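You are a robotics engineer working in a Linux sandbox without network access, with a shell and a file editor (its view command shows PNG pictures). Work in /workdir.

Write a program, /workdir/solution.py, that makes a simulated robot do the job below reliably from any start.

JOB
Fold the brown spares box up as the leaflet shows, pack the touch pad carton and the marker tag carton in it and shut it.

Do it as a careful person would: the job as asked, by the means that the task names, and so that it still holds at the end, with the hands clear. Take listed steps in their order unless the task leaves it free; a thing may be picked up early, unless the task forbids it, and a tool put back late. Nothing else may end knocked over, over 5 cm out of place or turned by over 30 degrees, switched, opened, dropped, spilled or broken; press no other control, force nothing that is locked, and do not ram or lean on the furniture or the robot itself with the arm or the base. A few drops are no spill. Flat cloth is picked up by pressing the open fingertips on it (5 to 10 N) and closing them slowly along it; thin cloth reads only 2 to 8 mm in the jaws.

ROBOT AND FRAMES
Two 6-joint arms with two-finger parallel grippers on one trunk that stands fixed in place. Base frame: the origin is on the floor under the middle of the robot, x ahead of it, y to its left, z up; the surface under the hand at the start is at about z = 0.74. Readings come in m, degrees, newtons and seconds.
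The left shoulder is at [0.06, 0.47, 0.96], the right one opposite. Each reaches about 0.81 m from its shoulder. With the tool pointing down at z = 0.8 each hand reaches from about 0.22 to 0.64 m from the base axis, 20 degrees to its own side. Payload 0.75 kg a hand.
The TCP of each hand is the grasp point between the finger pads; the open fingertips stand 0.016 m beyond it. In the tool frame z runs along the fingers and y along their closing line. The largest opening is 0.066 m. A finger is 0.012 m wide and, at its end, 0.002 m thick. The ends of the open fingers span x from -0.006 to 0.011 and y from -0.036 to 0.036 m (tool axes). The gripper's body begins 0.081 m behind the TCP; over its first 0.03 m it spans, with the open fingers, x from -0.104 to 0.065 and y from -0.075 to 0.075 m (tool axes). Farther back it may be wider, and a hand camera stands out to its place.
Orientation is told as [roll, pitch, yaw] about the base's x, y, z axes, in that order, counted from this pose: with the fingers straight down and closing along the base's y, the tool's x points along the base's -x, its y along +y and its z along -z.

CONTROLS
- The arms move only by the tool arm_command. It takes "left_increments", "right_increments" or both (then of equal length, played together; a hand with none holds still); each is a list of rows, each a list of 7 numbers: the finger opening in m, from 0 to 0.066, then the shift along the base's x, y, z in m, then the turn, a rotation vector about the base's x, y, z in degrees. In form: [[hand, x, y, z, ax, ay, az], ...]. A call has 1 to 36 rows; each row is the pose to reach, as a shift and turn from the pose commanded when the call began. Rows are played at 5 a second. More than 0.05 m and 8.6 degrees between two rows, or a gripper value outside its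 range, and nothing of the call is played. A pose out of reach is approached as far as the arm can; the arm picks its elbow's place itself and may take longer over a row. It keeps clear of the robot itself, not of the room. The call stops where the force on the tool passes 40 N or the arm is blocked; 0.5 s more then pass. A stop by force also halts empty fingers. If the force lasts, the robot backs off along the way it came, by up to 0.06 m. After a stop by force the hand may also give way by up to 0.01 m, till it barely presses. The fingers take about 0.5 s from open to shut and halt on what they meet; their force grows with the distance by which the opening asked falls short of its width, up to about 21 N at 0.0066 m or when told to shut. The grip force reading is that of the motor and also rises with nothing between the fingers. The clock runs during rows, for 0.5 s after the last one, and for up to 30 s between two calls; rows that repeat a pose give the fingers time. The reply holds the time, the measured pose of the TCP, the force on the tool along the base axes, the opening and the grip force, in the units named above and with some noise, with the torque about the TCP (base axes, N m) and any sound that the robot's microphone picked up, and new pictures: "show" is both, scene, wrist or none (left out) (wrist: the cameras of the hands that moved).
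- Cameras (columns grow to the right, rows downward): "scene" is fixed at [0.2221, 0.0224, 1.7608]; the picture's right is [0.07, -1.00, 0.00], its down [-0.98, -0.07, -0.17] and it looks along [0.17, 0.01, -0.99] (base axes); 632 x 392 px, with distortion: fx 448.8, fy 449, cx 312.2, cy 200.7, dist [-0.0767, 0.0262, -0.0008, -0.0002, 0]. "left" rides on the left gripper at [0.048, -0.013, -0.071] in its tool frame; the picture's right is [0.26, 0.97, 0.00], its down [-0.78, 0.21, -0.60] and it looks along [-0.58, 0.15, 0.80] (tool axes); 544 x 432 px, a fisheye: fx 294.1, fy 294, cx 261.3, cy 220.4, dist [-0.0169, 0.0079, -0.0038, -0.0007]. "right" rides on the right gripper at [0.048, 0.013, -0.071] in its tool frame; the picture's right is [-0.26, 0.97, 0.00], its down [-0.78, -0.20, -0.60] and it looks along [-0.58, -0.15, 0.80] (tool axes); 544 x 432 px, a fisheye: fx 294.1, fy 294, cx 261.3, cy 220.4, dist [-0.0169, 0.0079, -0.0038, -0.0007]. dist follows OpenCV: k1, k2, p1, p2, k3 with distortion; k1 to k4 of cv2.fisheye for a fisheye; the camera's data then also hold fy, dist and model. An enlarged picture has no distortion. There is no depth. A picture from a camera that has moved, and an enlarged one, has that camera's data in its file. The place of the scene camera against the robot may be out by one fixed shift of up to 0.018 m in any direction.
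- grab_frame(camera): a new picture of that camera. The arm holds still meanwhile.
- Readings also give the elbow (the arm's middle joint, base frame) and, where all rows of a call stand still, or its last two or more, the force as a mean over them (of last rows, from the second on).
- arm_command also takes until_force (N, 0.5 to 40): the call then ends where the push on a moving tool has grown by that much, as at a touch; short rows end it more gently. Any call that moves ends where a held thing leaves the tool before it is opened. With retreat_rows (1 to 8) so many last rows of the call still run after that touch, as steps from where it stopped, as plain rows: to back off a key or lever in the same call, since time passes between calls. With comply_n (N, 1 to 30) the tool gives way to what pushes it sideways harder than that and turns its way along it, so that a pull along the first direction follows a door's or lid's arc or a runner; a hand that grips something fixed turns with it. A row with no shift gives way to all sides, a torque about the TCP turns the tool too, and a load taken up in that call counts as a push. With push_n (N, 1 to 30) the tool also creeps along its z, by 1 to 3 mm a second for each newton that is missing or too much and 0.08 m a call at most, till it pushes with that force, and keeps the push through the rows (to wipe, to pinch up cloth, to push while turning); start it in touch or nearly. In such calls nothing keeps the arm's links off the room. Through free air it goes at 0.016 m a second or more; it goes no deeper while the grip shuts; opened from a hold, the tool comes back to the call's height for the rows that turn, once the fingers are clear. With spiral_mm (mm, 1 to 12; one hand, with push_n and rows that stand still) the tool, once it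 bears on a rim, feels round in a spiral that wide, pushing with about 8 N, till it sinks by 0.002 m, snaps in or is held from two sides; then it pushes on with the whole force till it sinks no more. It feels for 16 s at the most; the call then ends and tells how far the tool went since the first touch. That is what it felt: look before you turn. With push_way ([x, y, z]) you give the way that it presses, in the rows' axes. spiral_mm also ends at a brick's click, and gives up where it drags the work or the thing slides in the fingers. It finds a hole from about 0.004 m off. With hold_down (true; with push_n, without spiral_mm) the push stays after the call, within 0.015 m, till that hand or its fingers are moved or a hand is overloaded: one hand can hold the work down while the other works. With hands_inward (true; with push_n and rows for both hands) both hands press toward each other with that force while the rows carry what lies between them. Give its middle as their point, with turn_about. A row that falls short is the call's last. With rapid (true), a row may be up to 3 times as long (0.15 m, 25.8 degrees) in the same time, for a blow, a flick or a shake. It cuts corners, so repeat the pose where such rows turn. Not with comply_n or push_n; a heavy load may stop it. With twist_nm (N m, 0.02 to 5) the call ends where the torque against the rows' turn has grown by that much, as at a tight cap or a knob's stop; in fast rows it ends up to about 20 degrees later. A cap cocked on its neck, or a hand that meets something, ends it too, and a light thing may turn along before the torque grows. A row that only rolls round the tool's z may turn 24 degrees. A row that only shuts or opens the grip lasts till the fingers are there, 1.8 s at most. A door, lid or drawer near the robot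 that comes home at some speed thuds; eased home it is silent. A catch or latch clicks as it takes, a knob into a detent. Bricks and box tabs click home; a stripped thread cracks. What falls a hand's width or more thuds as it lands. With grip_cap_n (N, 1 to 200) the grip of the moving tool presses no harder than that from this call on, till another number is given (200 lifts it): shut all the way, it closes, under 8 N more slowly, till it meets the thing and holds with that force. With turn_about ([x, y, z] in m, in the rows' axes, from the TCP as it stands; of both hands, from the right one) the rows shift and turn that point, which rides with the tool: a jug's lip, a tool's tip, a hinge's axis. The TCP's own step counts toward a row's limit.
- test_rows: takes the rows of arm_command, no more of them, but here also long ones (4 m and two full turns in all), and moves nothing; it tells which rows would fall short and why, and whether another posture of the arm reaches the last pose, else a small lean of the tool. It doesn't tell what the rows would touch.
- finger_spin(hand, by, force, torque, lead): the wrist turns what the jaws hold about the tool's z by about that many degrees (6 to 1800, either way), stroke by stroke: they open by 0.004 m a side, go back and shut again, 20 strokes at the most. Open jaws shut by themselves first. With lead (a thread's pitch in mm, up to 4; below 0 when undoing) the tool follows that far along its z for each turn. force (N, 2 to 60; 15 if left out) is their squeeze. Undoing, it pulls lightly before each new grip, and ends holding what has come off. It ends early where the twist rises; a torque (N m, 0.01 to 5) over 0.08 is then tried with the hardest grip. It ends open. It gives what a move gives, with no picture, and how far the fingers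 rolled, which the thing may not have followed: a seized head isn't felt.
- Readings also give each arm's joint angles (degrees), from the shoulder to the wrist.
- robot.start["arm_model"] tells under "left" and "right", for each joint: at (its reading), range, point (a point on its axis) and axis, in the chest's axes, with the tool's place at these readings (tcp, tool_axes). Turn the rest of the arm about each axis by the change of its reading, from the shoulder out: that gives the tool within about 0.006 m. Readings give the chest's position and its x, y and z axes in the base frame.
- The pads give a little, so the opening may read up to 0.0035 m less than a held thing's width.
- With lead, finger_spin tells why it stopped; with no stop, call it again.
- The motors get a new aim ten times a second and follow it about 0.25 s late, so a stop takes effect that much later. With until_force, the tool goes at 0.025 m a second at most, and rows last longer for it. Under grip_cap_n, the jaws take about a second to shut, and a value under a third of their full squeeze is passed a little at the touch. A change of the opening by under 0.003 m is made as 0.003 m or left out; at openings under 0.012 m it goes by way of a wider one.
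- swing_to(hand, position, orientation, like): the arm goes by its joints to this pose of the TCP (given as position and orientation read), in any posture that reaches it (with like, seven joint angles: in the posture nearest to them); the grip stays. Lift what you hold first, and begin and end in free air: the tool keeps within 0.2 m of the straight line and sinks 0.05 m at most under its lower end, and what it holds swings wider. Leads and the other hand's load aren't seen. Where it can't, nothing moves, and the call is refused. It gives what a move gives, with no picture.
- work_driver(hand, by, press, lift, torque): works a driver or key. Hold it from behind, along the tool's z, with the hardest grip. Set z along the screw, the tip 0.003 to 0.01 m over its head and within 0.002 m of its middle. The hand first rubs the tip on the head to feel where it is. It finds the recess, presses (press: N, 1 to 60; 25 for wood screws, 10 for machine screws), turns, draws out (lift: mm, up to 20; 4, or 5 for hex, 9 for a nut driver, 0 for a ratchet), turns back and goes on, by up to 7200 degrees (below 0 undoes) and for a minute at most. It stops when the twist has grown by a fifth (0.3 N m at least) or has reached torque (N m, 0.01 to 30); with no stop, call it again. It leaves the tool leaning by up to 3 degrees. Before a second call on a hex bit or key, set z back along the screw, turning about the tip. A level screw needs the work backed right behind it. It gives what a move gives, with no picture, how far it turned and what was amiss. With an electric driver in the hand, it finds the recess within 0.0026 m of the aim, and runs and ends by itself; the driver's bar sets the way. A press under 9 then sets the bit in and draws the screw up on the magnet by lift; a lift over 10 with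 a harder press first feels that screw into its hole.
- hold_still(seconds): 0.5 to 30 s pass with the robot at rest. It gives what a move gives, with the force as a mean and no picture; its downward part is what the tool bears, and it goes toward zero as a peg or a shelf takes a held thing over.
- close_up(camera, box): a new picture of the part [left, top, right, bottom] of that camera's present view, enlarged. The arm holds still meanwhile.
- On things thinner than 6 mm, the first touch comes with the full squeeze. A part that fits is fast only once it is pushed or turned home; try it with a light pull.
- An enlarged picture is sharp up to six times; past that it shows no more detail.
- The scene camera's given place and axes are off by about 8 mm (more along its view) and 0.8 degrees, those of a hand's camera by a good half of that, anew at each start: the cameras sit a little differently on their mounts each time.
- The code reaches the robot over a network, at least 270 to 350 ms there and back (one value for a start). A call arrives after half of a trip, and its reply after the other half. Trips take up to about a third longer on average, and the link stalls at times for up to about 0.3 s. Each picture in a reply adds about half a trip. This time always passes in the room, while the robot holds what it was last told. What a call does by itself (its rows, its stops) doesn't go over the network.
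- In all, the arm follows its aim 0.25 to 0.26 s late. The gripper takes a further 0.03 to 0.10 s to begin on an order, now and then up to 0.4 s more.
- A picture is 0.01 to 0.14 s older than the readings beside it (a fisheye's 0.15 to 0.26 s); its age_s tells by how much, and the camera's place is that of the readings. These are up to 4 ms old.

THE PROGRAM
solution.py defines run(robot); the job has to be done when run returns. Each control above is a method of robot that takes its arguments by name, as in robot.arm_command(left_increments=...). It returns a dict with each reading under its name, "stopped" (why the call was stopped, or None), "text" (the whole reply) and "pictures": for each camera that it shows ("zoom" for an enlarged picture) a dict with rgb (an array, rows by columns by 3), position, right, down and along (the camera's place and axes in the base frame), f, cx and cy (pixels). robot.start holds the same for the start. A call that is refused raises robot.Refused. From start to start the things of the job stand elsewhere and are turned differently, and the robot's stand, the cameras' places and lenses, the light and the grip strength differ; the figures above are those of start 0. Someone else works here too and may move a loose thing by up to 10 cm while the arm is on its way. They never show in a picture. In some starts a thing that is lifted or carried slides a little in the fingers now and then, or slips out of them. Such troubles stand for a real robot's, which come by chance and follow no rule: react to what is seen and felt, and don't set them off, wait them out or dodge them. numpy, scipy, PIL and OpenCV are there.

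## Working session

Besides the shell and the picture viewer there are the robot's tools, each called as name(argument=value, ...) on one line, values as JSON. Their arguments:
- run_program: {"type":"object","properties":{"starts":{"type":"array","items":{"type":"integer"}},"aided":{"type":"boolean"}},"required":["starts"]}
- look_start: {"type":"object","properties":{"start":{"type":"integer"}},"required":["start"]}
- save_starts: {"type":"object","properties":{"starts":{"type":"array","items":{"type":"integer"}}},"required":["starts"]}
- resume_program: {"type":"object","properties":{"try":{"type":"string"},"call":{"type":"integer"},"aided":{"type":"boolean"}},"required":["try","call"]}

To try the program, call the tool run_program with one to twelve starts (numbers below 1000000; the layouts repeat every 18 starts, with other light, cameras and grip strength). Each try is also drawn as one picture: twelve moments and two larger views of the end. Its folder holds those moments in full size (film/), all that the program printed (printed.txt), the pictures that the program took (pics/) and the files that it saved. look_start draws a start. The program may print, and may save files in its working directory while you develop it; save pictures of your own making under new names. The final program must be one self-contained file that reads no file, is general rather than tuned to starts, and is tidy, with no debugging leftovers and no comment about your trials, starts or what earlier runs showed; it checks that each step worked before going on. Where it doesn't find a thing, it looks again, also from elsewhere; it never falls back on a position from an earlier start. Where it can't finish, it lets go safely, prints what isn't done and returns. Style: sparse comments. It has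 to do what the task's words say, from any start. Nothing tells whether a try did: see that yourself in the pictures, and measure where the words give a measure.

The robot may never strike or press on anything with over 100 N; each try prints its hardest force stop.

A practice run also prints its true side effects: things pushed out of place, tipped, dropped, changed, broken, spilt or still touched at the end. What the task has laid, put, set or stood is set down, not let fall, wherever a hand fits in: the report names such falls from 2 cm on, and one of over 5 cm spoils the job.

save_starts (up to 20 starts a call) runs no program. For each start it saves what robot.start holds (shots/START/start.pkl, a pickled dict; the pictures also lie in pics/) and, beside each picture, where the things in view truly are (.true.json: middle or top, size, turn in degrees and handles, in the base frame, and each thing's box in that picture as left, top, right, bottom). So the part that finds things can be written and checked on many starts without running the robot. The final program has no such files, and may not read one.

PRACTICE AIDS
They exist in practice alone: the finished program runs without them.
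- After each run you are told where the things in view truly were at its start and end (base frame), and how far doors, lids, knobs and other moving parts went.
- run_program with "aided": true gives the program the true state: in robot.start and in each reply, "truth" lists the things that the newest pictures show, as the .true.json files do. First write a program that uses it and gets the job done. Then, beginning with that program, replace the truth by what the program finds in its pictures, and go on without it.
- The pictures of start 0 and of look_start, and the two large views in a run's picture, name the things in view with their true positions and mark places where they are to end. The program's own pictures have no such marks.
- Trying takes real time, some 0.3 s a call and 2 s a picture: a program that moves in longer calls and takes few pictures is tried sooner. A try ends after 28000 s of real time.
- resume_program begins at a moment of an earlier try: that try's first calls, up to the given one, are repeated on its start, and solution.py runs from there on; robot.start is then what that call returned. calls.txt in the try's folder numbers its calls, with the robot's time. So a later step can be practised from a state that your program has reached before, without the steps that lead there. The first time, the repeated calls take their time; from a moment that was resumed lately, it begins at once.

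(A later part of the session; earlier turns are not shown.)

```bash
cd /workdir; cat src/[a-g]_*.py > solution.py; cp solution.py old/solution_083.py; md5sum solution.py; wc solution.py; python -c "import ast;ast.parse(open('solution.py').read())"
```

```text
9ec4011700f109f5df8bf9d548a2edc5  solution.py
 1604  9766 80555 solution.py
```

run_program(starts=[205])

```text
start 205: the program ran to its end; ended at 746 s after 177 calls; force stops 0; side effects: none; picture: runs/083_start205/film.png
truly, at the start (base frame, m): brown spares box middle [0.479, 0.037, 0.741], turned -5.0 degrees; touch pad carton middle [0.389, -0.313, 0.749], turned -165.0 degrees; brown spares box inside top [0.48, 0.039, 0.743], turned -5.0 degrees; marker tag carton middle [0.63, -0.271, 0.749], turned 64.0 degrees; brown spares box left side middle [0.369, 0.048, 0.741], turned to 0.0 degrees (shut 90.0, open 0.0); brown spares box left front ear middle [0.358, -0.069, 0.741], turned to -0.0 degrees (shut 90.0, open 0.0); brown spares box left back ear middle [0.381, 0.163, 0.741], turned to 0.0 degrees (shut 90.0, open 0.0); brown spares box inner wall middle [0.463, -0.132, 0.741], turned to 0.0 degrees (shut 90.0, open 0.0); brown spares box front wall middle [0.468, -0.078, 0.741], turned to -0.0 degrees (shut 90.0, open 0.0); brown spares box back wall middle [0.491, 0.153, 0.741], turned to -0.0 degrees (shut 90.0, open 0.0); brown spares box wall top middle [0.466, -0.105, 0.741], turned to -0.0 degrees (shut 90.0, open 0.0); brown spares box left lid wing middle [0.401, 0.276, 0.741], turned to 0.0 degrees (shut 90.0, open 0.0); tennis ball middle [0.569, -0.391, 0.777], turned -105.0 degrees; small black dish middle [0.569, -0.391, 0.75], turned -105.0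 degrees; brown spares box right side middle [0.59, 0.027, 0.741], turned to 0.0 degrees (shut 90.0, open 0.0); brown spares box lid middle [0.501, 0.263, 0.741], turned to 0.0 degrees (shut 90.0, open 0.0)
truly, at the end (base frame, m): brown spares box middle [0.407, 0.043, 0.741], turned -1.0 degrees; brown spares box inside top [0.407, 0.044, 0.743], turned -1.0 degrees; brown spares box wall top middle [0.406, -0.046, 0.79], turned to 84.6 degrees (shut 90.0, open 0.0); brown spares box front wall middle [0.406, -0.049, 0.766], turned to 89.5 degrees (shut 90.0, open 0.0); brown spares box lid flap middle [0.406, -0.038, 0.77], turned to 86.4 degrees (shut 90.0, open 0.0); brown spares box inner wall middle [0.406, -0.042, 0.766], turned to 95.3 degrees (shut 90.0, open 0.0); brown spares box lid middle [0.407, 0.05, 0.79], turned to 92.5 degrees (shut 90.0, open 0.0); brown spares box left lid wing middle [0.325, 0.047, 0.771], turned to 90.6 degrees (shut 90.0, open 0.0); brown spares box left side middle [0.32, 0.044, 0.766], turned to 89.2 degrees (shut 90.0, open 0.0); tennis ball middle [0.569, -0.391, 0.777], turned -105.0 degrees; brown spares box right lid wing middle [0.489, 0.045, 0.771], turned to 91.0 degrees (shut 90.0, open 0.0); brown spares box right side middle [0.494, 0.041, 0.766], turned to 89.2 degrees (shut 90.0, open 0.0); small black dish middle [0.569, -0.391, 0.75], turned -105.0 degrees; brown spares box back wall middle [0.408, 0.135, 0.766], turned to 87.4 degrees (shut 90.0, open 0.0)
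truly, parts that move: brown spares box left side turns from 90 (shut) to 0 (open) degrees: 0 at the start, 0 to 148.2 on the way, 89.2 at the end; brown spares box left front ear turns from 90 (shut) to 0 (open) degrees: -0 at the start, -33.9 to 154.2 on the way, 89.6 at the end; brown spares box left back ear turns from 90 (shut) to 0 (open) degrees: 0 at the start, -33.8 to 161.2 on the way, 89.4 at the end; brown spares box inner wall turns from 90 (shut) to 0 (open) degrees: 0 at the start, 0 to 110 on the way, 95.3 at the end; brown spares box front wall turns from 90 (shut) to 0 (open) degrees: -0 at the start, -0 to 90.6 on the way, 89.5 at the end; brown spares box back wall turns from 90 (shut) to 0 (open) degrees: -0 at the start, -2.3 to 90.6 on the way, 87.4 at the end; brown spares box wall top turns from 90 (shut) to 0 (open) degrees: -0 at the start, -0 to 98.3 on the way, 84.6 at the end; brown spares box left lid wing turns from 90 (shut) to 0 (open) degrees: 0 at the start, 0 to 152.1 on the way, 90.6 at the end
The box is folded, packed and shut.
```

run_program(starts=[210,211,212,213,214,215,216,217,218,219,220,221])

```text
start 210: the program ran to its end; ended at 722 s after 177 calls; force stops 0; side effects: none; picture: runs/084_start210/film.png
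truly, at the start (base frame, m): brown spares box middle [0.441, 0.029, 0.741], turned 6.0 degrees; touch pad carton middle [0.342, -0.258, 0.749], turned 114.0 degrees; brown spares box inside top [0.44, 0.03, 0.743], turned 6.0 degrees; marker tag carton middle [0.575, -0.221, 0.749], turned 92.0 degrees; tennis ball middle [0.499, -0.36, 0.777], turned -78.0 degrees; small black dish middle [0.499, -0.36, 0.75], turned -78.0 degrees; brown spares box inner wall middle [0.46, -0.14, 0.741], turned to 0.0 degrees (shut 90.0, open 0.0); brown spares box left side middle [0.331, 0.016, 0.741], turned to 0.0 degrees (shut 90.0, open 0.0); brown spares box left back ear middle [0.318, 0.131, 0.741], turned to 0.0 degrees (shut 90.0, open 0.0); brown spares box wall top middle [0.457, -0.113, 0.741], turned to -0.0 degrees (shut 90.0, open 0.0); brown spares box front wall middle [0.454, -0.086, 0.741], turned to -0.0 degrees (shut 90.0, open 0.0); brown spares box back wall middle [0.428, 0.144, 0.741], turned to -0.0 degrees (shut 90.0, open 0.0); brown spares box left front ear middle [0.344, -0.1, 0.741], turned to -0.0 degrees (shut 90.0, open 0.0); brown spares box left lid wing middle [0.315, 0.246, 0.741], turned to 0.0 degrees (shut 90.0, open 0.0); brown spares box right front ear middle [0.564, -0.076, 0.741], turned to -0.0 degrees (shut 90.0, open 0.0); brown spares box lid middle [0.415, 0.254, 0.741], turned to 0.0 degrees (shut 90.0, open 0.0)
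truly, at the end (base frame, m): brown spares box middle [0.401, 0.033, 0.741], turned -1.0 degrees; brown spares box inside top [0.401, 0.034, 0.743], turned -1.0 degrees; brown spares box wall top middle [0.399, -0.056, 0.79], turned to 84.2 degrees (shut 90.0, open 0.0); brown spares box front wall middle [0.399, -0.059, 0.766], turned to 89.5 degrees (shut 90.0, open 0.0); brown spares box lid flap middle [0.399, -0.048, 0.77], turned to 86.5 degrees (shut 90.0, open 0.0); brown spares box inner wall middle [0.399, -0.052, 0.767], turned to 95.6 degrees (shut 90.0, open 0.0); tennis ball middle [0.499, -0.36, 0.777], turned -78.0 degrees; small black dish middle [0.499, -0.36, 0.75], turned -78.0 degrees; brown spares box lid middle [0.401, 0.04, 0.79], turned to 92.5 degrees (shut 90.0, open 0.0); brown spares box left lid wing middle [0.319, 0.039, 0.771], turned to 91.4 degrees (shut 90.0, open 0.0); brown spares box left side middle [0.314, 0.035, 0.766], turned to 89.6 degrees (shut 90.0, open 0.0); brown spares box right lid wing middle [0.483, 0.035, 0.771], turned to 90.2 degrees (shut 90.0, open 0.0); brown spares box right side middle [0.488, 0.031, 0.766], turned to 89.2 degrees (shut 90.0, open 0.0); brown spares box back wall middle [0.403, 0.125, 0.766], turned to 87.4 degrees (shut 90.0, open 0.0)
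truly, parts that move: brown spares box inner wall turns from 90 (shut) to 0 (open) degrees: 0 at the start, 0 to 109.8 on the way, 95.6 at the end; brown spares box left side turns from 90 (shut) to 0 (open) degrees: 0 at the start, 0 to 148.1 on the way, 89.6 at the end; brown spares box left back ear turns from 90 (shut) to 0 (open) degrees: 0 at the start, -33.4 to 161.2 on the way, 89.4 at the end; brown spares box wall top turns from 90 (shut) to 0 (open) degrees: -0 at the start, -0 to 98 on the way, 84.2 at the end; brown spares box front wall turns from 90 (shut) to 0 (open) degrees: -0 at the start, -0 to 90.6 on the way, 89.5 at the end; brown spares box back wall turns from 90 (shut) to 0 (open) degrees: -0 at the start, -2.2 to 91 on the way, 87.4 at the end; brown spares box left front ear turns from 90 (shut) to 0 (open) degrees: -0 at the start, -33.4 to 152.4 on the way, 89.6 at the end; brown spares box left lid wing turns from 90 (shut) to 0 (open) degrees: 0 at the start, 0 to 153.8 on the way, 91.4 at the end
The box is folded, packed and shut.

start 211: the program ran to its end; ended at 776 s after 187 calls; force stops 0; side effects: none; picture: runs/084_start211/film.png
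truly, at the start (base frame, m): brown spares box middle [0.488, 0.042, 0.741], turned 3.0 degrees; touch pad carton middle [0.387, -0.303, 0.749], turned -89.0 degrees; brown spares box inside top [0.488, 0.044, 0.743], turned 3.0 degrees; marker tag carton middle [0.598, -0.253, 0.749], turned 56.0 degrees; brown spares box left side middle [0.377, 0.037, 0.741], turned to 0.0 degrees (shut 90.0, open 0.0); brown spares box left back ear middle [0.372, 0.152, 0.741], turned to 0.0 degrees (shut 90.0, open 0.0); brown spares box left front ear middle [0.383, -0.08, 0.741], turned to -0.0 degrees (shut 90.0, open 0.0); brown spares box inner wall middle [0.496, -0.128, 0.741], turned to 0.0 degrees (shut 90.0, open 0.0); tennis ball middle [0.471, -0.422, 0.777], turned -122.0 degrees; brown spares box wall top middle [0.494, -0.101, 0.741], turned to -0.0 degrees (shut 90.0, open 0.0); brown spares box left lid wing middle [0.377, 0.267, 0.741], turned to 0.0 degrees (shut 90.0, open 0.0); brown spares box front wall middle [0.493, -0.074, 0.741], turned to -0.0 degrees (shut 90.0, open 0.0); brown spares box back wall middle [0.482, 0.158, 0.741], turned to -0.0 degrees (shut 90.0, open 0.0); small black dish middle [0.471, -0.422, 0.75], turned -122.0 degrees; brown spares box lid middle [0.477, 0.268, 0.741], turned to 0.0 degrees (shut 90.0, open 0.0); brown spares box right front ear middle [0.603, -0.07, 0.741], turned to -0.0 degrees (shut 90.0, open 0.0)
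truly, at the end (base frame, m): brown spares box wall top middle [0.398, -0.057, 0.79], turned to 84.3 degrees (shut 90.0, open 0.0); brown spares box front wall middle [0.398, -0.06, 0.766], turned to 89.5 degrees (shut 90.0, open 0.0); brown spares box lid flap middle [0.398, -0.049, 0.77], turned to 85.9 degrees (shut 90.0, open 0.0); brown spares box inner wall middle [0.398, -0.054, 0.767], turned to 96.0 degrees (shut 90.0, open 0.0); tennis ball middle [0.471, -0.422, 0.777], turned -122.0 degrees; brown spares box lid middle [0.399, 0.039, 0.79], turned to 92.5 degrees (shut 90.0, open 0.0); brown spares box left lid wing middle [0.317, 0.036, 0.771], turned to 90.3 degrees (shut 90.0, open 0.0); brown spares box left side middle [0.312, 0.032, 0.766], turned to 89.4 degrees (shut 90.0, open 0.0); small black dish middle [0.471, -0.422, 0.75], turned -122.0 degrees; brown spares box right lid wing middle [0.48, 0.035, 0.771], turned to 91.6 degrees (shut 90.0, open 0.0); brown spares box right side middle [0.485, 0.031, 0.766], turned to 89.2 degrees (shut 90.0, open 0.0); brown spares box back wall middle [0.399, 0.124, 0.766], turned to 87.4 degrees (shut 90.0, open 0.0)
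truly, parts that move: brown spares box left side turns from 90 (shut) to 0 (open) degrees: 0 at the start, 0 to 150.9 on the way, 89.4 at the end; brown spares box left back ear turns from 90 (shut) to 0 (open) degrees: 0 at the start, -44.8 to 164.5 on the way, 89.5 at the end; brown spares box left front ear turns from 90 (shut) to 0 (open) degrees: -0 at the start, -44.8 to 153.1 on the way, 89.6 at the end; brown spares box inner wall turns from 90 (shut) to 0 (open) degrees: 0 at the start, 0 to 109.9 on the way, 96 at the end; brown spares box wall top turns from 90 (shut) to 0 (open) degrees: -0 at the start, -0 to 98 on the way, 84.3 at the end; brown spares box left lid wing turns from 90 (shut) to 0 (open) degrees: 0 at the start, 0 to 151.6 on the way, 90.3 at the end; brown spares box front wall turns from 90 (shut) to 0 (open) degrees: -0 at the start, -0 to 90.6 on the way, 89.5 at the end; brown spares box back wall turns from 90 (shut) to 0 (open) degrees: -0 at the start, -2.3 to 91 on the way, 87.4 at the end
Looking again, since stopped in row 17 (right hand): the held thing left the tool; the commanded pose is now the measured one.
The box is folded, packed and shut.

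start 212: the program ran to its end; ended at 763 s after 183 calls; force stops 0; side effects: none; picture: runs/084_start212/film.png
truly, at the start (base frame, m): brown spares box middle [0.397, 0.082, 0.741], turned 64.0 degrees; touch pad carton middle [0.555, -0.218, 0.749], turned 45.0 degrees; brown spares box inside top [0.396, 0.083, 0.743], turned 64.0 degrees; marker tag carton middle [0.589, -0.059, 0.749], turned -31.0 degrees; brown spares box right back ear middle [0.343, 0.232, 0.741], turned to 0.0 degrees (shut 90.0, open 0.0); brown spares box right side middle [0.447, 0.181, 0.741], turned to 0.0 degrees (shut 90.0, open 0.0); brown spares box back wall middle [0.294, 0.134, 0.741], turned to -0.0 degrees (shut 90.0, open 0.0); brown spares box left side middle [0.348, -0.017, 0.741], turned to 0.0 degrees (shut 90.0, open 0.0); brown spares box left front ear middle [0.453, -0.069, 0.741], turned to -0.0 degrees (shut 90.0, open 0.0); brown spares box right lid wing middle [0.237, 0.274, 0.741], turned to 0.0 degrees (shut 90.0, open 0.0); brown spares box left back ear middle [0.245, 0.034, 0.741], turned to 0.0 degrees (shut 90.0, open 0.0); brown spares box lid middle [0.195, 0.183, 0.741], turned to 0.0 degrees (shut 90.0, open 0.0); brown spares box right front ear middle [0.552, 0.129, 0.741], turned to -0.0 degrees (shut 90.0, open 0.0); brown spares box front wall middle [0.501, 0.03, 0.741], turned to -0.0 degrees (shut 90.0, open 0.0); brown spares box wall top middle [0.525, 0.018, 0.741], turned to -0.0 degrees (shut 90.0, open 0.0); brown spares box left lid wing middle [0.147, 0.094, 0.741], turned to 0.0 degrees (shut 90.0, open 0.0)
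truly, at the end (base frame, m): brown spares box middle [0.4, 0.026, 0.741], turned 0.0 degrees; brown spares box wall top middle [0.401, -0.062, 0.79], turned to 82.1 degrees (shut 90.0, open 0.0); brown spares box front wall middle [0.401, -0.066, 0.766], turned to 89.4 degrees (shut 90.0, open 0.0); brown spares box lid flap middle [0.4, -0.054, 0.77], turned to 87.1 degrees (shut 90.0, open 0.0); brown spares box inner wall middle [0.4, -0.059, 0.767], turned to 96.9 degrees (shut 90.0, open 0.0); brown spares box lid middle [0.4, 0.033, 0.79], turned to 92.5 degrees (shut 90.0, open 0.0); brown spares box left lid wing middle [0.318, 0.029, 0.771], turned to 91.7 degrees (shut 90.0, open 0.0); brown spares box left side middle [0.313, 0.025, 0.766], turned to 89.5 degrees (shut 90.0, open 0.0); brown spares box right lid wing middle [0.481, 0.031, 0.771], turned to 91.5 degrees (shut 90.0, open 0.0); box leaflet middle [0.624, 0.387, 0.873], turned -56.0 degrees; brown spares box right side middle [0.487, 0.027, 0.766], turned to 89.2 degrees (shut 90.0, open 0.0); brown spares box back wall middle [0.399, 0.119, 0.766], turned to 87.4 degrees (shut 90.0, open 0.0)
truly, parts that move: brown spares box right back ear turns from 90 (shut) to 0 (open) degrees: 0 at the start, -33.1 to 157.5 on the way, 89.5 at the end; brown spares box right side turns from 90 (shut) to 0 (open) degrees: 0 at the start, 0 to 148 on the way, 89.2 at the end; brown spares box back wall turns from 90 (shut) to 0 (open) degrees: -0 at the start, -2.3 to 90.6 on the way, 87.4 at the end; brown spares box left side turns from 90 (shut) to 0 (open) degrees: 0 at the start, 0 to 148.3 on the way, 89.5 at the end; brown spares box left front ear turns from 90 (shut) to 0 (open) degrees: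 -0 at the start, -34.5 to 151.9 on the way, 89.6 at the end; brown spares box right lid wing turns from 90 (shut) to 0 (open) degrees: 0 at the start, 0 to 153.8 on the way, 91.5 at the end; brown spares box left back ear turns from 90 (shut) to 0 (open) degrees: 0 at the start, -34.4 to 159.8 on the way, 89.4 at the end; brown spares box lid turns from 90 (shut) to 0 (open) degrees: 0 at the start, -2 to 92.5 on the way, 92.5 at the end
The box is folded, packed and shut.

start 213: the program ran to its end; ended at 831 s after 204 calls; force stops 0; side effects: none; picture: runs/084_start213/film.png
truly, at the start (base frame, m): brown spares box middle [0.498, 0.008, 0.741], turned -6.0 degrees; touch pad carton middle [0.356, -0.273, 0.749], turned -3.0 degrees; brown spares box inside top [0.498, 0.009, 0.743], turned -6.0 degrees; marker tag carton middle [0.608, -0.26, 0.749], turned -107.0 degrees; tennis ball middle [0.439, -0.425, 0.777], turned -92.0 degrees; small black dish middle [0.439, -0.425, 0.75], turned -92.0 degrees; brown spares box left side middle [0.388, 0.019, 0.741], turned to 0.0 degrees (shut 90.0, open 0.0); brown spares box left back ear middle [0.401, 0.134, 0.741], turned to 0.0 degrees (shut 90.0, open 0.0); brown spares box left front ear middle [0.376, -0.098, 0.741], turned to -0.0 degrees (shut 90.0, open 0.0); brown spares box inner wall middle [0.48, -0.162, 0.741], turned to 0.0 degrees (shut 90.0, open 0.0); brown spares box wall top middle [0.483, -0.135, 0.741], turned to -0.0 degrees (shut 90.0, open 0.0); brown spares box front wall middle [0.486, -0.108, 0.741], turned to -0.0 degrees (shut 90.0, open 0.0); brown spares box back wall middle [0.51, 0.123, 0.741], turned to -0.0 degrees (shut 90.0, open 0.0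); brown spares box left lid wing middle [0.422, 0.246, 0.741], turned to 0.0 degrees (shut 90.0, open 0.0); brown spares box right front ear middle [0.596, -0.121, 0.741], turned to -0.0 degrees (shut 90.0, open 0.0)
truly, at the end (base frame, m): brown spares box middle [0.387, 0.036, 0.741], turned 0.0 degrees; brown spares box inside top [0.387, 0.037, 0.743], turned 0.0 degrees; brown spares box wall top middle [0.387, -0.053, 0.79], turned to 83.1 degrees (shut 90.0, open 0.0); brown spares box front wall middle [0.387, -0.056, 0.766], turned to 89.4 degrees (shut 90.0, open 0.0); brown spares box inner wall middle [0.387, -0.049, 0.767], turned to 96.0 degrees (shut 90.0, open 0.0); brown spares box lid flap middle [0.387, -0.044, 0.769], turned to 86.5 degrees (shut 90.0, open 0.0); tennis ball middle [0.439, -0.425, 0.777], turned -92.0 degrees; brown spares box lid middle [0.387, 0.043, 0.789], turned to 93.0 degrees (shut 90.0, open 0.0); brown spares box left lid wing middle [0.305, 0.04, 0.77], turned to 89.5 degrees (shut 90.0, open 0.0); brown spares box left side middle [0.3, 0.036, 0.766], turned to 89.5 degrees (shut 90.0, open 0.0); small black dish middle [0.439, -0.425, 0.75], turned -92.0 degrees; brown spares box right lid wing middle [0.469, 0.04, 0.77], turned to 90.2 degrees (shut 90.0, open 0.0); brown spares box right side middle [0.474, 0.036, 0.766], turned to 89.3 degrees (shut 90.0, open 0.0); brown spares box back wall middle [0.387, 0.128, 0.766], turned to 87.4 degrees (shut 90.0, open 0.0)
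truly, parts that move: brown spares box left side turns from 90 (shut) to 0 (open) degrees: 0 at the start, 0 to 155.4 on the way, 89.5 at the end; brown spares box left back ear turns from 90 (shut) to 0 (open) degrees: 0 at the start, -60.5 to 158.3 on the way, 89.4 at the end; brown spares box left front ear turns from 90 (shut) to 0 (open) degrees: -0 at the start, -60.6 to 153.1 on the way, 89.6 at the end; brown spares box inner wall turns from 90 (shut) to 0 (open) degrees: 0 at the start, 0 to 111.9 on the way, 96 at the end; brown spares box wall top turns from 90 (shut) to 0 (open) degrees: -0 at the start, -0 to 98.3 on the way, 83.1 at the end; brown spares box front wall turns from 90 (shut) to 0 (open) degrees: -0 at the start, -0 to 90.6 on the way, 89.4 at the end; brown spares box back wall turns from 90 (shut) to 0 (open) degrees: -0 at the start, -2.3 to 90.6 on the way, 87.4 at the end; brown spares box left lid wing turns from 90 (shut) to 0 (open) degrees: 0 at the start, 0 to 150.5 on the way, 89.5 at the end
Looking again, since stopped in row 7 (right hand): the held thing left the tool; the commanded pose is now the measured one.
The box is folded, packed and shut.

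start 214: the program ran to its end; ended at 749 s after 180 calls; force stops 0; side effects: none; picture: runs/084_start214/film.png
truly, at the start (base frame, m): brown spares box middle [0.383, -0.012, 0.741], turned -8.0 degrees; touch pad carton middle [0.285, -0.315, 0.749], turned 4.0 degrees; brown spares box inside top [0.383, -0.01, 0.743], turned -8.0 degrees; marker tag carton middle [0.551, -0.244, 0.749], turned 136.0 degrees; tennis ball middle [0.509, -0.37, 0.777], turned -90.0 degrees; brown spares box inner wall middle [0.361, -0.18, 0.741], turned to 0.0 degrees (shut 90.0, open 0.0); brown spares box back wall middle [0.398, 0.103, 0.741], turned to -0.0 degrees (shut 90.0, open 0.0); brown spares box wall top middle [0.364, -0.154, 0.741], turned to -0.0 degrees (shut 90.0, open 0.0); brown spares box left side middle [0.273, 0.003, 0.741], turned to 0.0 degrees (shut 90.0, open 0.0); brown spares box left back ear middle [0.289, 0.117, 0.741], turned to 0.0 degrees (shut 90.0, open 0.0); small black dish middle [0.509, -0.37, 0.75], turned -90.0 degrees; brown spares box front wall middle [0.368, -0.126, 0.741], turned to -0.0 degrees (shut 90.0, open 0.0); brown spares box right side middle [0.493, -0.026, 0.741], turned to 0.0 degrees (shut 90.0, open 0.0); brown spares box right back ear middle [0.508, 0.088, 0.741], turned to 0.0 degrees (shut 90.0, open 0.0); brown spares box right front ear middle [0.477, -0.143, 0.741], turned to -0.0 degrees (shut 90.0, open 0.0); brown spares box left front ear middle [0.258, -0.114, 0.741], turned to -0.0 degrees (shut 90.0, open 0.0)
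truly, at the end (base frame, m): brown spares box middle [0.406, 0.045, 0.741], turned 2.0 degrees; brown spares box wall top middle [0.41, -0.043, 0.79], turned to 81.9 degrees (shut 90.0, open 0.0); brown spares box front wall middle [0.41, -0.047, 0.766], turned to 89.4 degrees (shut 90.0, open 0.0); brown spares box lid flap middle [0.41, -0.035, 0.77], turned to 87.4 degrees (shut 90.0, open 0.0); brown spares box inner wall middle [0.41, -0.04, 0.767], turned to 97.1 degrees (shut 90.0, open 0.0); tennis ball middle [0.509, -0.37, 0.777], turned -90.0 degrees; brown spares box lid middle [0.406, 0.052, 0.79], turned to 92.2 degrees (shut 90.0, open 0.0); brown spares box left lid wing middle [0.325, 0.045, 0.771], turned to 90.8 degrees (shut 90.0, open 0.0); brown spares box left side middle [0.32, 0.041, 0.766], turned to 89.4 degrees (shut 90.0, open 0.0); small black dish middle [0.509, -0.37, 0.75], turned -90.0 degrees; brown spares box right lid wing middle [0.488, 0.052, 0.771], turned to 91.6 degrees (shut 90.0, open 0.0); brown spares box right side middle [0.493, 0.049, 0.766], turned to 89.2 degrees (shut 90.0, open 0.0); brown spares box back wall middle [0.403, 0.138, 0.766], turned to 87.6 degrees (shut 90.0, open 0.0)
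truly, parts that move: brown spares box inner wall turns from 90 (shut) to 0 (open) degrees: 0 at the start, 0 to 110.7 on the way, 97.1 at the end; brown spares box back wall turns from 90 (shut) to 0 (open) degrees: -0 at the start, -2.2 to 90.6 on the way, 87.6 at the end; brown spares box wall top turns from 90 (shut) to 0 (open) degrees: -0 at the start, -0 to 97.7 on the way, 81.9 at the end; brown spares box left side turns from 90 (shut) to 0 (open) degrees: 0 at the start, 0 to 151.4 on the way, 89.4 at the end; brown spares box left back ear turns from 90 (shut) to 0 (open) degrees: 0 at the start, -46.9 to 157.7 on the way, 90.6 at the end; brown spares box front wall turns from 90 (shut) to 0 (open) degrees: -0 at the start, -0 to 90.6 on the way, 89.4 at the end; brown spares box right side turns from 90 (shut) to 0 (open) degrees: 0 at the start, 0 to 147.8 on the way, 89.2 at the end; brown spares box right back ear turns from 90 (shut) to 0 (open) degrees: 0 at the start, -32.2 to 156.5 on the way, 90.7 at the end
The box is folded, packed and shut.

start 215: the program ran to its end; ended at 779 s after 188 calls; force stops 0; side effects: none; picture: runs/084_start215/film.png
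truly, at the start (base frame, m): brown spares box middle [0.339, 0.039, 0.741], turned 26.0 degrees; touch pad carton middle [0.492, -0.244, 0.749], turned -71.0 degrees; brown spares box inside top [0.339, 0.04, 0.743], turned 26.0 degrees; marker tag carton middle [0.233, -0.246, 0.749], turned 28.0 degrees; tennis ball middle [0.292, -0.426, 0.777], turned -55.0 degrees; brown spares box front wall middle [0.391, -0.065, 0.741], turned to -0.0 degrees (shut 90.0, open 0.0); brown spares box wall top middle [0.403, -0.089, 0.741], turned to -0.0 degrees (shut 90.0, open 0.0); brown spares box left side middle [0.24, -0.01, 0.741], turned to 0.0 degrees (shut 90.0, open 0.0); brown spares box right side middle [0.439, 0.088, 0.741], turned to 0.0 degrees (shut 90.0, open 0.0); small black dish middle [0.292, -0.426, 0.75], turned -55.0 degrees; brown spares box left front ear middle [0.293, -0.115, 0.741], turned to -0.0 degrees (shut 90.0, open 0.0); brown spares box inner wall middle [0.415, -0.113, 0.741], turned to 0.0 degrees (shut 90.0, open 0.0); brown spares box right front ear middle [0.491, -0.017, 0.741], turned to -0.0 degrees (shut 90.0, open 0.0); brown spares box back wall middle [0.288, 0.143, 0.741], turned to -0.0 degrees (shut 90.0, open 0.0); brown spares box left back ear middle [0.189, 0.093, 0.741], turned to 0.0 degrees (shut 90.0, open 0.0); brown spares box right back ear middle [0.387, 0.191, 0.741], turned to 0.0 degrees (shut 90.0, open 0.0)
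truly, at the end (base frame, m): brown spares box wall top middle [0.401, -0.045, 0.79], turned to 80.9 degrees (shut 90.0, open 0.0); brown spares box front wall middle [0.401, -0.049, 0.766], turned to 89.5 degrees (shut 90.0, open 0.0); brown spares box lid flap middle [0.4, -0.037, 0.77], turned to 87.7 degrees (shut 90.0, open 0.0); brown spares box inner wall middle [0.4, -0.042, 0.767], turned to 98.1 degrees (shut 90.0, open 0.0); tennis ball middle [0.292, -0.426, 0.777], turned -55.0 degrees; small black dish middle [0.292, -0.426, 0.75], turned -55.0 degrees; brown spares box lid middle [0.4, 0.05, 0.79], turned to 92.0 degrees (shut 90.0, open 0.0); brown spares box left lid wing middle [0.318, 0.046, 0.771], turned to 91.0 degrees (shut 90.0, open 0.0); brown spares box left side middle [0.313, 0.042, 0.766], turned to 89.4 degrees (shut 90.0, open 0.0); brown spares box right lid wing middle [0.481, 0.047, 0.771], turned to 91.2 degrees (shut 90.0, open 0.0); brown spares box right side middle [0.487, 0.044, 0.766], turned to 89.1 degrees (shut 90.0, open 0.0); brown spares box back wall middle [0.399, 0.136, 0.766], turned to 87.8 degrees (shut 90.0, open 0.0)
truly, parts that move: brown spares box front wall turns from 90 (shut) to 0 (open) degrees: -0 at the start, -0 to 90.6 on the way, 89.5 at the end; brown spares box wall top turns from 90 (shut) to 0 (open) degrees: -0 at the start, -0 to 97.9 on the way, 80.9 at the end; brown spares box left side turns from 90 (shut) to 0 (open) degrees: 0 at the start, 0 to 151.1 on the way, 89.4 at the end; brown spares box right side turns from 90 (shut) to 0 (open) degrees: 0 at the start, 0 to 145.3 on the way, 89.1 at the end; brown spares box left front ear turns from 90 (shut) to 0 (open) degrees: -0 at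 the start, -45.6 to 153 on the way, 89.6 at the end; brown spares box inner wall turns from 90 (shut) to 0 (open) degrees: 0 at the start, 0 to 112.4 on the way, 98.1 at the end; brown spares box right front ear turns from 90 (shut) to 0 (open) degrees: -0 at the start, -25.2 to 158.3 on the way, 89.6 at the end; brown spares box back wall turns from 90 (shut) to 0 (open) degrees: -0 at the start, -2.3 to 90.6 on the way, 87.8 at the end
The box is folded, packed and shut.

start 216: the program ran to its end; ended at 763 s after 182 calls; force stops 0; side effects: none; picture: runs/084_start216/film.png
truly, at the start (base frame, m): brown spares box middle [0.353, 0.09, 0.741], turned 7.0 degrees; touch pad carton middle [0.399, -0.21, 0.749], turned 90.0 degrees; brown spares box inside top [0.353, 0.092, 0.743], turned 7.0 degrees; marker tag carton middle [0.566, -0.256, 0.749], turned 21.0 degrees; brown spares box back wall middle [0.339, 0.205, 0.741], turned to -0.0 degrees (shut 90.0, open 0.0); brown spares box left side middle [0.243, 0.076, 0.741], turned to 0.0 degrees (shut 90.0, open 0.0); brown spares box left back ear middle [0.229, 0.19, 0.741], turned to 0.0 degrees (shut 90.0, open 0.0); brown spares box right side middle [0.463, 0.104, 0.741], turned to 0.0 degrees (shut 90.0, open 0.0); brown spares box right back ear middle [0.448, 0.218, 0.741], turned to 0.0 degrees (shut 90.0, open 0.0); brown spares box front wall middle [0.368, -0.025, 0.741], turned to -0.0 degrees (shut 90.0, open 0.0); brown spares box inner wall middle [0.374, -0.079, 0.741], turned to 0.0 degrees (shut 90.0, open 0.0); tennis ball middle [0.31, -0.326, 0.777], turned -84.0 degrees; brown spares box wall top middle [0.371, -0.052, 0.741], turned to -0.0 degrees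 (shut 90.0, open 0.0); brown spares box left front ear middle [0.258, -0.04, 0.741], turned to -0.0 degrees (shut 90.0, open 0.0); brown spares box lid middle [0.325, 0.314, 0.741], turned to 0.0 degrees (shut 90.0, open 0.0); brown spares box right front ear middle [0.477, -0.013, 0.741], turned to -0.0 degrees (shut 90.0, open 0.0)
truly, at the end (base frame, m): brown spares box middle [0.405, 0.044, 0.741], turned 0.0 degrees; tennis ball middle [0.31, -0.326, 0.777], turned -84.0 degrees; brown spares box wall top middle [0.405, -0.044, 0.79], turned to 81.9 degrees (shut 90.0, open 0.0); small black dish middle [0.31, -0.326, 0.75], turned -84.0 degrees; brown spares box front wall middle [0.405, -0.047, 0.766], turned to 89.5 degrees (shut 90.0, open 0.0); brown spares box lid flap middle [0.405, -0.036, 0.771], turned to 87.1 degrees (shut 90.0, open 0.0); brown spares box inner wall middle [0.405, -0.04, 0.767], turned to 97.2 degrees (shut 90.0, open 0.0); brown spares box lid middle [0.405, 0.052, 0.79], turned to 92.4 degrees (shut 90.0, open 0.0); brown spares box left lid wing middle [0.323, 0.048, 0.771], turned to 90.0 degrees (shut 90.0, open 0.0); brown spares box left side middle [0.318, 0.044, 0.766], turned to 89.2 degrees (shut 90.0, open 0.0); brown spares box right lid wing middle [0.487, 0.049, 0.771], turned to 89.7 degrees (shut 90.0, open 0.0); brown spares box right side middle [0.492, 0.045, 0.766], turned to 89.2 degrees (shut 90.0, open 0.0); brown spares box back wall middle [0.404, 0.137, 0.766], turned to 87.4 degrees (shut 90.0, open 0.0)
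truly, parts that move: brown spares box back wall turns from 90 (shut) to 0 (open) degrees: -0 at the start, -2.3 to 90.8 on the way, 87.4 at the end; brown spares box left side turns from 90 (shut) to 0 (open) degrees: 0 at the start, 0 to 148.8 on the way, 89.2 at the end; brown spares box left back ear turns from 90 (shut) to 0 (open) degrees: 0 at the start, -36.8 to 160.7 on the way, 89.6 at the end; brown spares box right side turns from 90 (shut) to 0 (open) degrees: 0 at the start, 0 to 147.6 on the way, 89.2 at the end; brown spares box right back ear turns from 90 (shut) to 0 (open) degrees: 0 at the start, -31.2 to 157 on the way, 89.6 at the end; brown spares box front wall turns from 90 (shut) to 0 (open) degrees: -0 at the start, -0 to 90.6 on the way, 89.5 at the end; brown spares box inner wall turns from 90 (shut) to 0 (open) degrees: 0 at the start, 0 to 110.4 on the way, 97.2 at the end; brown spares box wall top turns from 90 (shut) to 0 (open) degrees: -0 at the start, -0 to 98.2 on the way, 81.9 at the end
The box is folded, packed and shut.

start 217: the program ran to its end; ended at 743 s after 181 calls; force stops 0; side effects: none; picture: runs/084_start217/film.png
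truly, at the start (base frame, m): brown spares box middle [0.39, -0.032, 0.741], turned 10.0 degrees; touch pad carton middle [0.334, -0.319, 0.749], turned 132.0 degrees; brown spares box inside top [0.39, -0.03, 0.743], turned 10.0 degrees; marker tag carton middle [0.524, -0.293, 0.749], turned -108.0 degrees; brown spares box back wall middle [0.37, 0.082, 0.741], turned to -0.0 degrees (shut 90.0, open 0.0); brown spares box left side middle [0.282, -0.051, 0.741], turned to 0.0 degrees (shut 90.0, open 0.0); brown spares box left back ear middle [0.261, 0.062, 0.741], turned to 0.0 degrees (shut 90.0, open 0.0); brown spares box right side middle [0.499, -0.012, 0.741], turned to 0.0 degrees (shut 90.0, open 0.0); brown spares box right back ear middle [0.479, 0.101, 0.741], turned to 0.0 degrees (shut 90.0, open 0.0); brown spares box front wall middle [0.411, -0.146, 0.741], turned to -0.0 degrees (shut 90.0, open 0.0); brown spares box left front ear middle [0.303, -0.167, 0.741], turned to -0.0 degrees (shut 90.0, open 0.0); brown spares box lid middle [0.35, 0.191, 0.741], turned to 0.0 degrees (shut 90.0, open 0.0); tennis ball middle [0.486, -0.426, 0.777], turned -54.0 degrees; brown spares box wall top middle [0.416, -0.173, 0.741], turned to -0.0 degrees (shut 90.0, open 0.0); brown spares box left lid wing middle [0.251, 0.176, 0.741], turned to 0.0 degrees (shut 90.0, open 0.0); brown spares box right front ear middle [0.52, -0.128, 0.741], turned to -0.0 degrees (shut 90.0, open 0.0)
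truly, at the end (base frame, m): brown spares box middle [0.4, 0.036, 0.741], turned 1.0 degrees; brown spares box wall top middle [0.401, -0.053, 0.79], turned to 82.0 degrees (shut 90.0, open 0.0); brown spares box front wall middle [0.401, -0.056, 0.766], turned to 89.4 degrees (shut 90.0, open 0.0); brown spares box inner wall middle [0.401, -0.049, 0.767], turned to 97.1 degrees (shut 90.0, open 0.0); brown spares box lid flap middle [0.401, -0.045, 0.77], turned to 87.5 degrees (shut 90.0, open 0.0); brown spares box lid middle [0.4, 0.042, 0.789], turned to 92.2 degrees (shut 90.0, open 0.0); brown spares box left lid wing middle [0.318, 0.038, 0.771], turned to 91.5 degrees (shut 90.0, open 0.0); brown spares box left side middle [0.313, 0.035, 0.766], turned to 89.2 degrees (shut 90.0, open 0.0); tennis ball middle [0.486, -0.426, 0.777], turned -54.0 degrees; small black dish middle [0.486, -0.426, 0.75], turned -54.0 degrees; brown spares box right lid wing middle [0.481, 0.04, 0.771], turned to 91.0 degrees (shut 90.0, open 0.0); brown spares box right side middle [0.487, 0.037, 0.766], turned to 89.2 degrees (shut 90.0, open 0.0); brown spares box back wall middle [0.399, 0.128, 0.766], turned to 87.8 degrees (shut 90.0, open 0.0)
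truly, parts that move: brown spares box back wall turns from 90 (shut) to 0 (open) degrees: -0 at the start, -2.4 to 90.6 on the way, 87.8 at the end; brown spares box left side turns from 90 (shut) to 0 (open) degrees: 0 at the start, 0 to 147.1 on the way, 89.2 at the end; brown spares box left back ear turns from 90 (shut) to 0 (open) degrees: 0 at the start, -29.1 to 158.6 on the way, 90.1 at the end; brown spares box right side turns from 90 (shut) to 0 (open) degrees: 0 at the start, 0 to 150.4 on the way, 89.2 at the end; brown spares box right back ear turns from 90 (shut) to 0 (open) degrees: 0 at the start, -42.6 to 159.4 on the way, 91.1 at the end; brown spares box front wall turns from 90 (shut) to 0 (open) degrees: -0 at the start, -0 to 90.6 on the way, 89.4 at the end; brown spares box left front ear turns from 90 (shut) to 0 (open) degrees: -0 at the start, -29.2 to 150.9 on the way, 89.6 at the end; brown spares box lid turns from 90 (shut) to 0 (open) degrees: 0 at the start, -4.4 to 92.2 on the way, 92.2 at the end
The box is folded, packed and shut.

start 218: the program ran to its end; ended at 744 s after 182 calls; force stops 0; side effects: none; picture: runs/084_start218/film.png
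truly, at the start (base frame, m): brown spares box middle [0.493, -0.015, 0.741], turned 12.0 degrees; touch pad carton middle [0.372, -0.286, 0.749], turned -77.0 degrees; brown spares box inside top [0.492, -0.014, 0.743], turned 12.0 degrees; marker tag carton middle [0.53, -0.281, 0.749], turned -49.0 degrees; tennis ball middle [0.404, -0.461, 0.777], turned -119.0 degrees; brown spares box left front ear middle [0.409, -0.153, 0.741], turned to -0.0 degrees (shut 90.0, open 0.0); small black dish middle [0.404, -0.461, 0.75], turned -119.0 degrees; brown spares box inner wall middle [0.528, -0.182, 0.741], turned to 0.0 degrees (shut 90.0, open 0.0); brown spares box left back ear middle [0.361, 0.074, 0.741], turned to 0.0 degrees (shut 90.0, open 0.0); brown spares box wall top middle [0.523, -0.155, 0.741], turned to -0.0 degrees (shut 90.0, open 0.0); brown spares box left side middle [0.384, -0.038, 0.741], turned to 0.0 degrees (shut 90.0, open 0.0); brown spares box front wall middle [0.517, -0.129, 0.741], turned to -0.0 degrees (shut 90.0, open 0.0); brown spares box left lid wing middle [0.346, 0.188, 0.741], turned to 0.0 degrees (shut 90.0, open 0.0); brown spares box back wall middle [0.469, 0.098, 0.741], turned to -0.0 degrees (shut 90.0, open 0.0); brown spares box lid middle [0.446, 0.206, 0.741], turned to 0.0 degrees (shut 90.0, open 0.0); brown spares box right front ear middle [0.625, -0.107, 0.741], turned to -0.0 degrees (shut 90.0, open 0.0)
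truly, at the end (base frame, m): brown spares box inside top [0.404, 0.036, 0.743], turned -1.0 degrees; brown spares box wall top middle [0.403, -0.054, 0.79], turned to 84.5 degrees (shut 90.0, open 0.0); brown spares box front wall middle [0.403, -0.058, 0.766], turned to 89.5 degrees (shut 90.0, open 0.0); brown spares box lid flap middle [0.404, -0.047, 0.771], turned to 85.9 degrees (shut 90.0, open 0.0); brown spares box inner wall middle [0.403, -0.051, 0.766], turned to 95.9 degrees (shut 90.0, open 0.0); brown spares box lid middle [0.404, 0.041, 0.79], turned to 92.3 degrees (shut 90.0, open 0.0); tennis ball middle [0.404, -0.461, 0.777], turned -119.0 degrees; brown spares box left lid wing middle [0.323, 0.039, 0.771], turned to 91.1 degrees (shut 90.0, open 0.0); brown spares box left side middle [0.318, 0.035, 0.766], turned to 89.8 degrees (shut 90.0, open 0.0); small black dish middle [0.404, -0.461, 0.75], turned -119.0 degrees; brown spares box right lid wing middle [0.486, 0.037, 0.771], turned to 91.3 degrees (shut 90.0, open 0.0); brown spares box right side middle [0.491, 0.033, 0.766], turned to 89.2 degrees (shut 90.0, open 0.0); brown spares box back wall middle [0.405, 0.127, 0.766], turned to 87.4 degrees (shut 90.0, open 0.0)
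truly, parts that move: brown spares box left front ear turns from 90 (shut) to 0 (open) degrees: -0 at the start, -63.9 to 154.5 on the way, 89.6 at the end; brown spares box inner wall turns from 90 (shut) to 0 (open) degrees: 0 at the start, 0 to 110.8 on the way, 95.9 at the end; brown spares box left back ear turns from 90 (shut) to 0 (open) degrees: 0 at the start, -63.8 to 158.4 on the way, 89.5 at the end; brown spares box wall top turns from 90 (shut) to 0 (open) degrees: -0 at the start, -0 to 97.5 on the way, 84.5 at the end; brown spares box left side turns from 90 (shut) to 0 (open) degrees: 0 at the start, 0 to 156.4 on the way, 89.8 at the end; brown spares box front wall turns from 90 (shut) to 0 (open) degrees: -0 at the start, -0 to 90.5 on the way, 89.5 at the end; brown spares box left lid wing turns from 90 (shut) to 0 (open) degrees: 0 at the start, 0 to 152.8 on the way, 91.1 at the end; brown spares box back wall turns from 90 (shut) to 0 (open) degrees: -0 at the start, -2.3 to 90.8 on the way, 87.4 at the end
The box is folded, packed and shut.

start 219: the program ran to its end; ended at 747 s after 184 calls; force stops 0; side effects: none; picture: runs/084_start219/film.png
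truly, at the start (base frame, m): brown spares box middle [0.466, 0.038, 0.741], turned 15.0 degrees; touch pad carton middle [0.341, -0.302, 0.749], turned -11.0 degrees; brown spares box inside top [0.466, 0.04, 0.743], turned 15.0 degrees; marker tag carton middle [0.533, -0.267, 0.749], turned -124.0 degrees; brown spares box left back ear middle [0.329, 0.12, 0.741], turned to 0.0 degrees (shut 90.0, open 0.0); brown spares box left side middle [0.359, 0.009, 0.741], turned to 0.0 degrees (shut 90.0, open 0.0); brown spares box back wall middle [0.435, 0.15, 0.741], turned to -0.0 degrees (shut 90.0, open 0.0); brown spares box left lid wing middle [0.308, 0.232, 0.741], turned to 0.0 degrees (shut 90.0, open 0.0); tennis ball middle [0.479, -0.414, 0.777], turned -64.0 degrees; brown spares box lid middle [0.406, 0.256, 0.741], turned to 0.0 degrees (shut 90.0, open 0.0); brown spares box left front ear middle [0.391, -0.105, 0.741], turned to -0.0 degrees (shut 90.0, open 0.0); small black dish middle [0.479, -0.414, 0.75], turned -64.0 degrees; brown spares box right back ear middle [0.542, 0.178, 0.741], turned to 0.0 degrees (shut 90.0, open 0.0); brown spares box front wall middle [0.497, -0.074, 0.741], turned to -0.0 degrees (shut 90.0, open 0.0); brown spares box right side middle [0.573, 0.067, 0.741], turned to 0.0 degrees (shut 90.0, open 0.0); brown spares box right lid wing middle [0.502, 0.286, 0.741], turned to 0.0 degrees (shut 90.0, open 0.0)
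truly, at the end (base frame, m): brown spares box wall top middle [0.412, -0.058, 0.79], turned to 82.6 degrees (shut 90.0, open 0.0); brown spares box front wall middle [0.412, -0.061, 0.766], turned to 89.4 degrees (shut 90.0, open 0.0); brown spares box lid flap middle [0.412, -0.049, 0.77], turned to 87.1 degrees (shut 90.0, open 0.0); brown spares box inner wall middle [0.412, -0.054, 0.767], turned to 96.6 degrees (shut 90.0, open 0.0); tennis ball middle [0.479, -0.414, 0.777], turned -64.0 degrees; brown spares box lid middle [0.412, 0.038, 0.79], turned to 92.4 degrees (shut 90.0, open 0.0); brown spares box left lid wing middle [0.33, 0.034, 0.771], turned to 90.7 degrees (shut 90.0, open 0.0); brown spares box left side middle [0.325, 0.03, 0.766], turned to 89.3 degrees (shut 90.0, open 0.0); small black dish middle [0.479, -0.414, 0.75], turned -64.0 degrees; brown spares box right side middle [0.499, 0.031, 0.766], turned to 89.2 degrees (shut 90.0, open 0.0); brown spares box back wall middle [0.411, 0.123, 0.766], turned to 87.4 degrees (shut 90.0, open 0.0)
truly, parts that move: brown spares box left back ear turns from 90 (shut) to 0 (open) degrees: 0 at the start, -52.1 to 163.8 on the way, 89.7 at the end; brown spares box left side turns from 90 (shut) to 0 (open) degrees: 0 at the start, 0 to 153 on the way, 89.3 at the end; brown spares box back wall turns from 90 (shut) to 0 (open) degrees: -0 at the start, -2.3 to 90.8 on the way, 87.4 at the end; brown spares box left lid wing turns from 90 (shut) to 0 (open) degrees: 0 at the start, 0 to 152.1 on the way, 90.7 at the end; brown spares box lid turns from 90 (shut) to 0 (open) degrees: 0 at the start, -4.5 to 92.4 on the way, 92.4 at the end; brown spares box left front ear turns from 90 (shut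) to 0 (open) degrees: -0 at the start, -52.2 to 153.8 on the way, 89.6 at the end; brown spares box right back ear turns from 90 (shut) to 0 (open) degrees: 0 at the start, -27.9 to 157.6 on the way, 89.8 at the end; brown spares box front wall turns from 90 (shut) to 0 (open) degrees: -0 at the start, -0 to 90.6 on the way, 89.4 at the end
The box is folded, packed and shut.

start 220: the program ran to its end; ended at 763 s after 181 calls; force stops 0; side effects: none; picture: runs/084_start220/film.png
truly, at the start (base frame, m): brown spares box middle [0.466, -0.054, 0.741], turned 3.0 degrees; touch pad carton middle [0.294, -0.288, 0.749], turned -1.0 degrees; brown spares box inside top [0.466, -0.052, 0.743], turned 3.0 degrees; marker tag carton middle [0.435, -0.336, 0.749], turned -111.0 degrees; brown spares box left back ear middle [0.351, 0.056, 0.741], turned to 0.0 degrees (shut 90.0, open 0.0); brown spares box back wall middle [0.461, 0.062, 0.741], turned to -0.0 degrees (shut 90.0, open 0.0); brown spares box left side middle [0.356, -0.059, 0.741], turned to 0.0 degrees (shut 90.0, open 0.0); brown spares box left lid wing middle [0.355, 0.171, 0.741], turned to 0.0 degrees (shut 90.0, open 0.0); brown spares box lid middle [0.456, 0.172, 0.741], turned to 0.0 degrees (shut 90.0, open 0.0); tennis ball middle [0.367, -0.452, 0.777], turned -96.0 degrees; small black dish middle [0.367, -0.452, 0.75], turned -96.0 degrees; brown spares box right back ear middle [0.571, 0.066, 0.741], turned to 0.0 degrees (shut 90.0, open 0.0); brown spares box left front ear middle [0.361, -0.176, 0.741], turned to -0.0 degrees (shut 90.0, open 0.0); brown spares box right lid wing middle [0.556, 0.18, 0.741], turned to 0.0 degrees (shut 90.0, open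 0.0); brown spares box lid flap middle [0.451, 0.278, 0.741], turned to 0.0 degrees (shut 90.0, open 0.0); brown spares box right side middle [0.577, -0.049, 0.741], turned to 0.0 degrees (shut 90.0, open 0.0)
truly, at the end (base frame, m): brown spares box middle [0.405, 0.034, 0.741], turned 1.0 degrees; brown spares box wall top middle [0.406, -0.055, 0.79], turned to 81.6 degrees (shut 90.0, open 0.0); brown spares box front wall middle [0.406, -0.058, 0.766], turned to 89.5 degrees (shut 90.0, open 0.0); brown spares box lid flap middle [0.406, -0.046, 0.771], turned to 87.3 degrees (shut 90.0, open 0.0); brown spares box inner wall middle [0.406, -0.051, 0.767], turned to 97.4 degrees (shut 90.0, open 0.0); tennis ball middle [0.367, -0.452, 0.777], turned -96.0 degrees; brown spares box lid middle [0.405, 0.041, 0.79], turned to 92.3 degrees (shut 90.0, open 0.0); brown spares box left lid wing middle [0.323, 0.037, 0.771], turned to 91.1 degrees (shut 90.0, open 0.0); brown spares box left side middle [0.318, 0.033, 0.766], turned to 89.6 degrees (shut 90.0, open 0.0); small black dish middle [0.367, -0.452, 0.75], turned -96.0 degrees; brown spares box right lid wing middle [0.486, 0.039, 0.771], turned to 91.6 degrees (shut 90.0, open 0.0); brown spares box right side middle [0.492, 0.035, 0.766], turned to 89.2 degrees (shut 90.0, open 0.0); brown spares box back wall middle [0.404, 0.127, 0.766], turned to 87.4 degrees (shut 90.0, open 0.0)
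truly, parts that move: brown spares box left back ear turns from 90 (shut) to 0 (open) degrees: 0 at the start, -33.9 to 160.1 on the way, 90 at the end; brown spares box back wall turns from 90 (shut) to 0 (open) degrees: -0 at the start, -2.2 to 90.6 on the way, 87.4 at the end; brown spares box left side turns from 90 (shut) to 0 (open) degrees: 0 at the start, 0 to 148.2 on the way, 89.6 at the end; brown spares box left lid wing turns from 90 (shut) to 0 (open) degrees: 0 at the start, 0 to 152.8 on the way, 91.1 at the end; brown spares box lid turns from 90 (shut) to 0 (open) degrees: 0 at the start, -6.7 to 92.3 on the way, 92.3 at the end; brown spares box right back ear turns from 90 (shut) to 0 (open) degrees: 0 at the start, -24.1 to 156 on the way, 90 at the end; brown spares box left front ear turns from 90 (shut) to 0 (open) degrees: -0 at the start, -33.9 to 153.5 on the way, 89.6 at the end; brown spares box right lid wing turns from 90 (shut) to 0 (open) degrees: 0 at the start, 0 to 153.8 on the way, 91.6 at the end
The box is folded, packed and shut.

start 221: the program ran to its end; ended at 779 s after 188 calls; force stops 0; side effects: none; picture: runs/084_start221/film.png
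truly, at the start (base frame, m): brown spares box middle [0.474, -0.013, 0.741], turned 14.0 degrees; touch pad carton middle [0.345, -0.232, 0.749], turned -115.0 degrees; brown spares box inside top [0.473, -0.012, 0.743], turned 14.0 degrees; marker tag carton middle [0.57, -0.271, 0.749], turned -100.0 degrees; brown spares box left back ear middle [0.339, 0.072, 0.741], turned to 0.0 degrees (shut 90.0, open 0.0); brown spares box left side middle [0.366, -0.04, 0.741], turned to 0.0 degrees (shut 90.0, open 0.0); brown spares box back wall middle [0.446, 0.099, 0.741], turned to -0.0 degrees (shut 90.0, open 0.0); tennis ball middle [0.348, -0.36, 0.777], turned -57.0 degrees; brown spares box left lid wing middle [0.321, 0.185, 0.741], turned to 0.0 degrees (shut 90.0, open 0.0); brown spares box lid middle [0.42, 0.206, 0.741], turned to 0.0 degrees (shut 90.0, open 0.0); brown spares box left front ear middle [0.394, -0.154, 0.741], turned to -0.0 degrees (shut 90.0, open 0.0); small black dish middle [0.348, -0.36, 0.75], turned -57.0 degrees; brown spares box front wall middle [0.501, -0.126, 0.741], turned to -0.0 degrees (shut 90.0, open 0.0); brown spares box right back ear middle [0.554, 0.125, 0.741], turned to 0.0 degrees (shut 90.0, open 0.0); brown spares box inner wall middle [0.514, -0.179, 0.741], turned to 0.0 degrees (shut 90.0, open 0.0); brown spares box wall top middle [0.508, -0.152, 0.741], turned to -0.0 degrees (shut 90.0, open 0.0)
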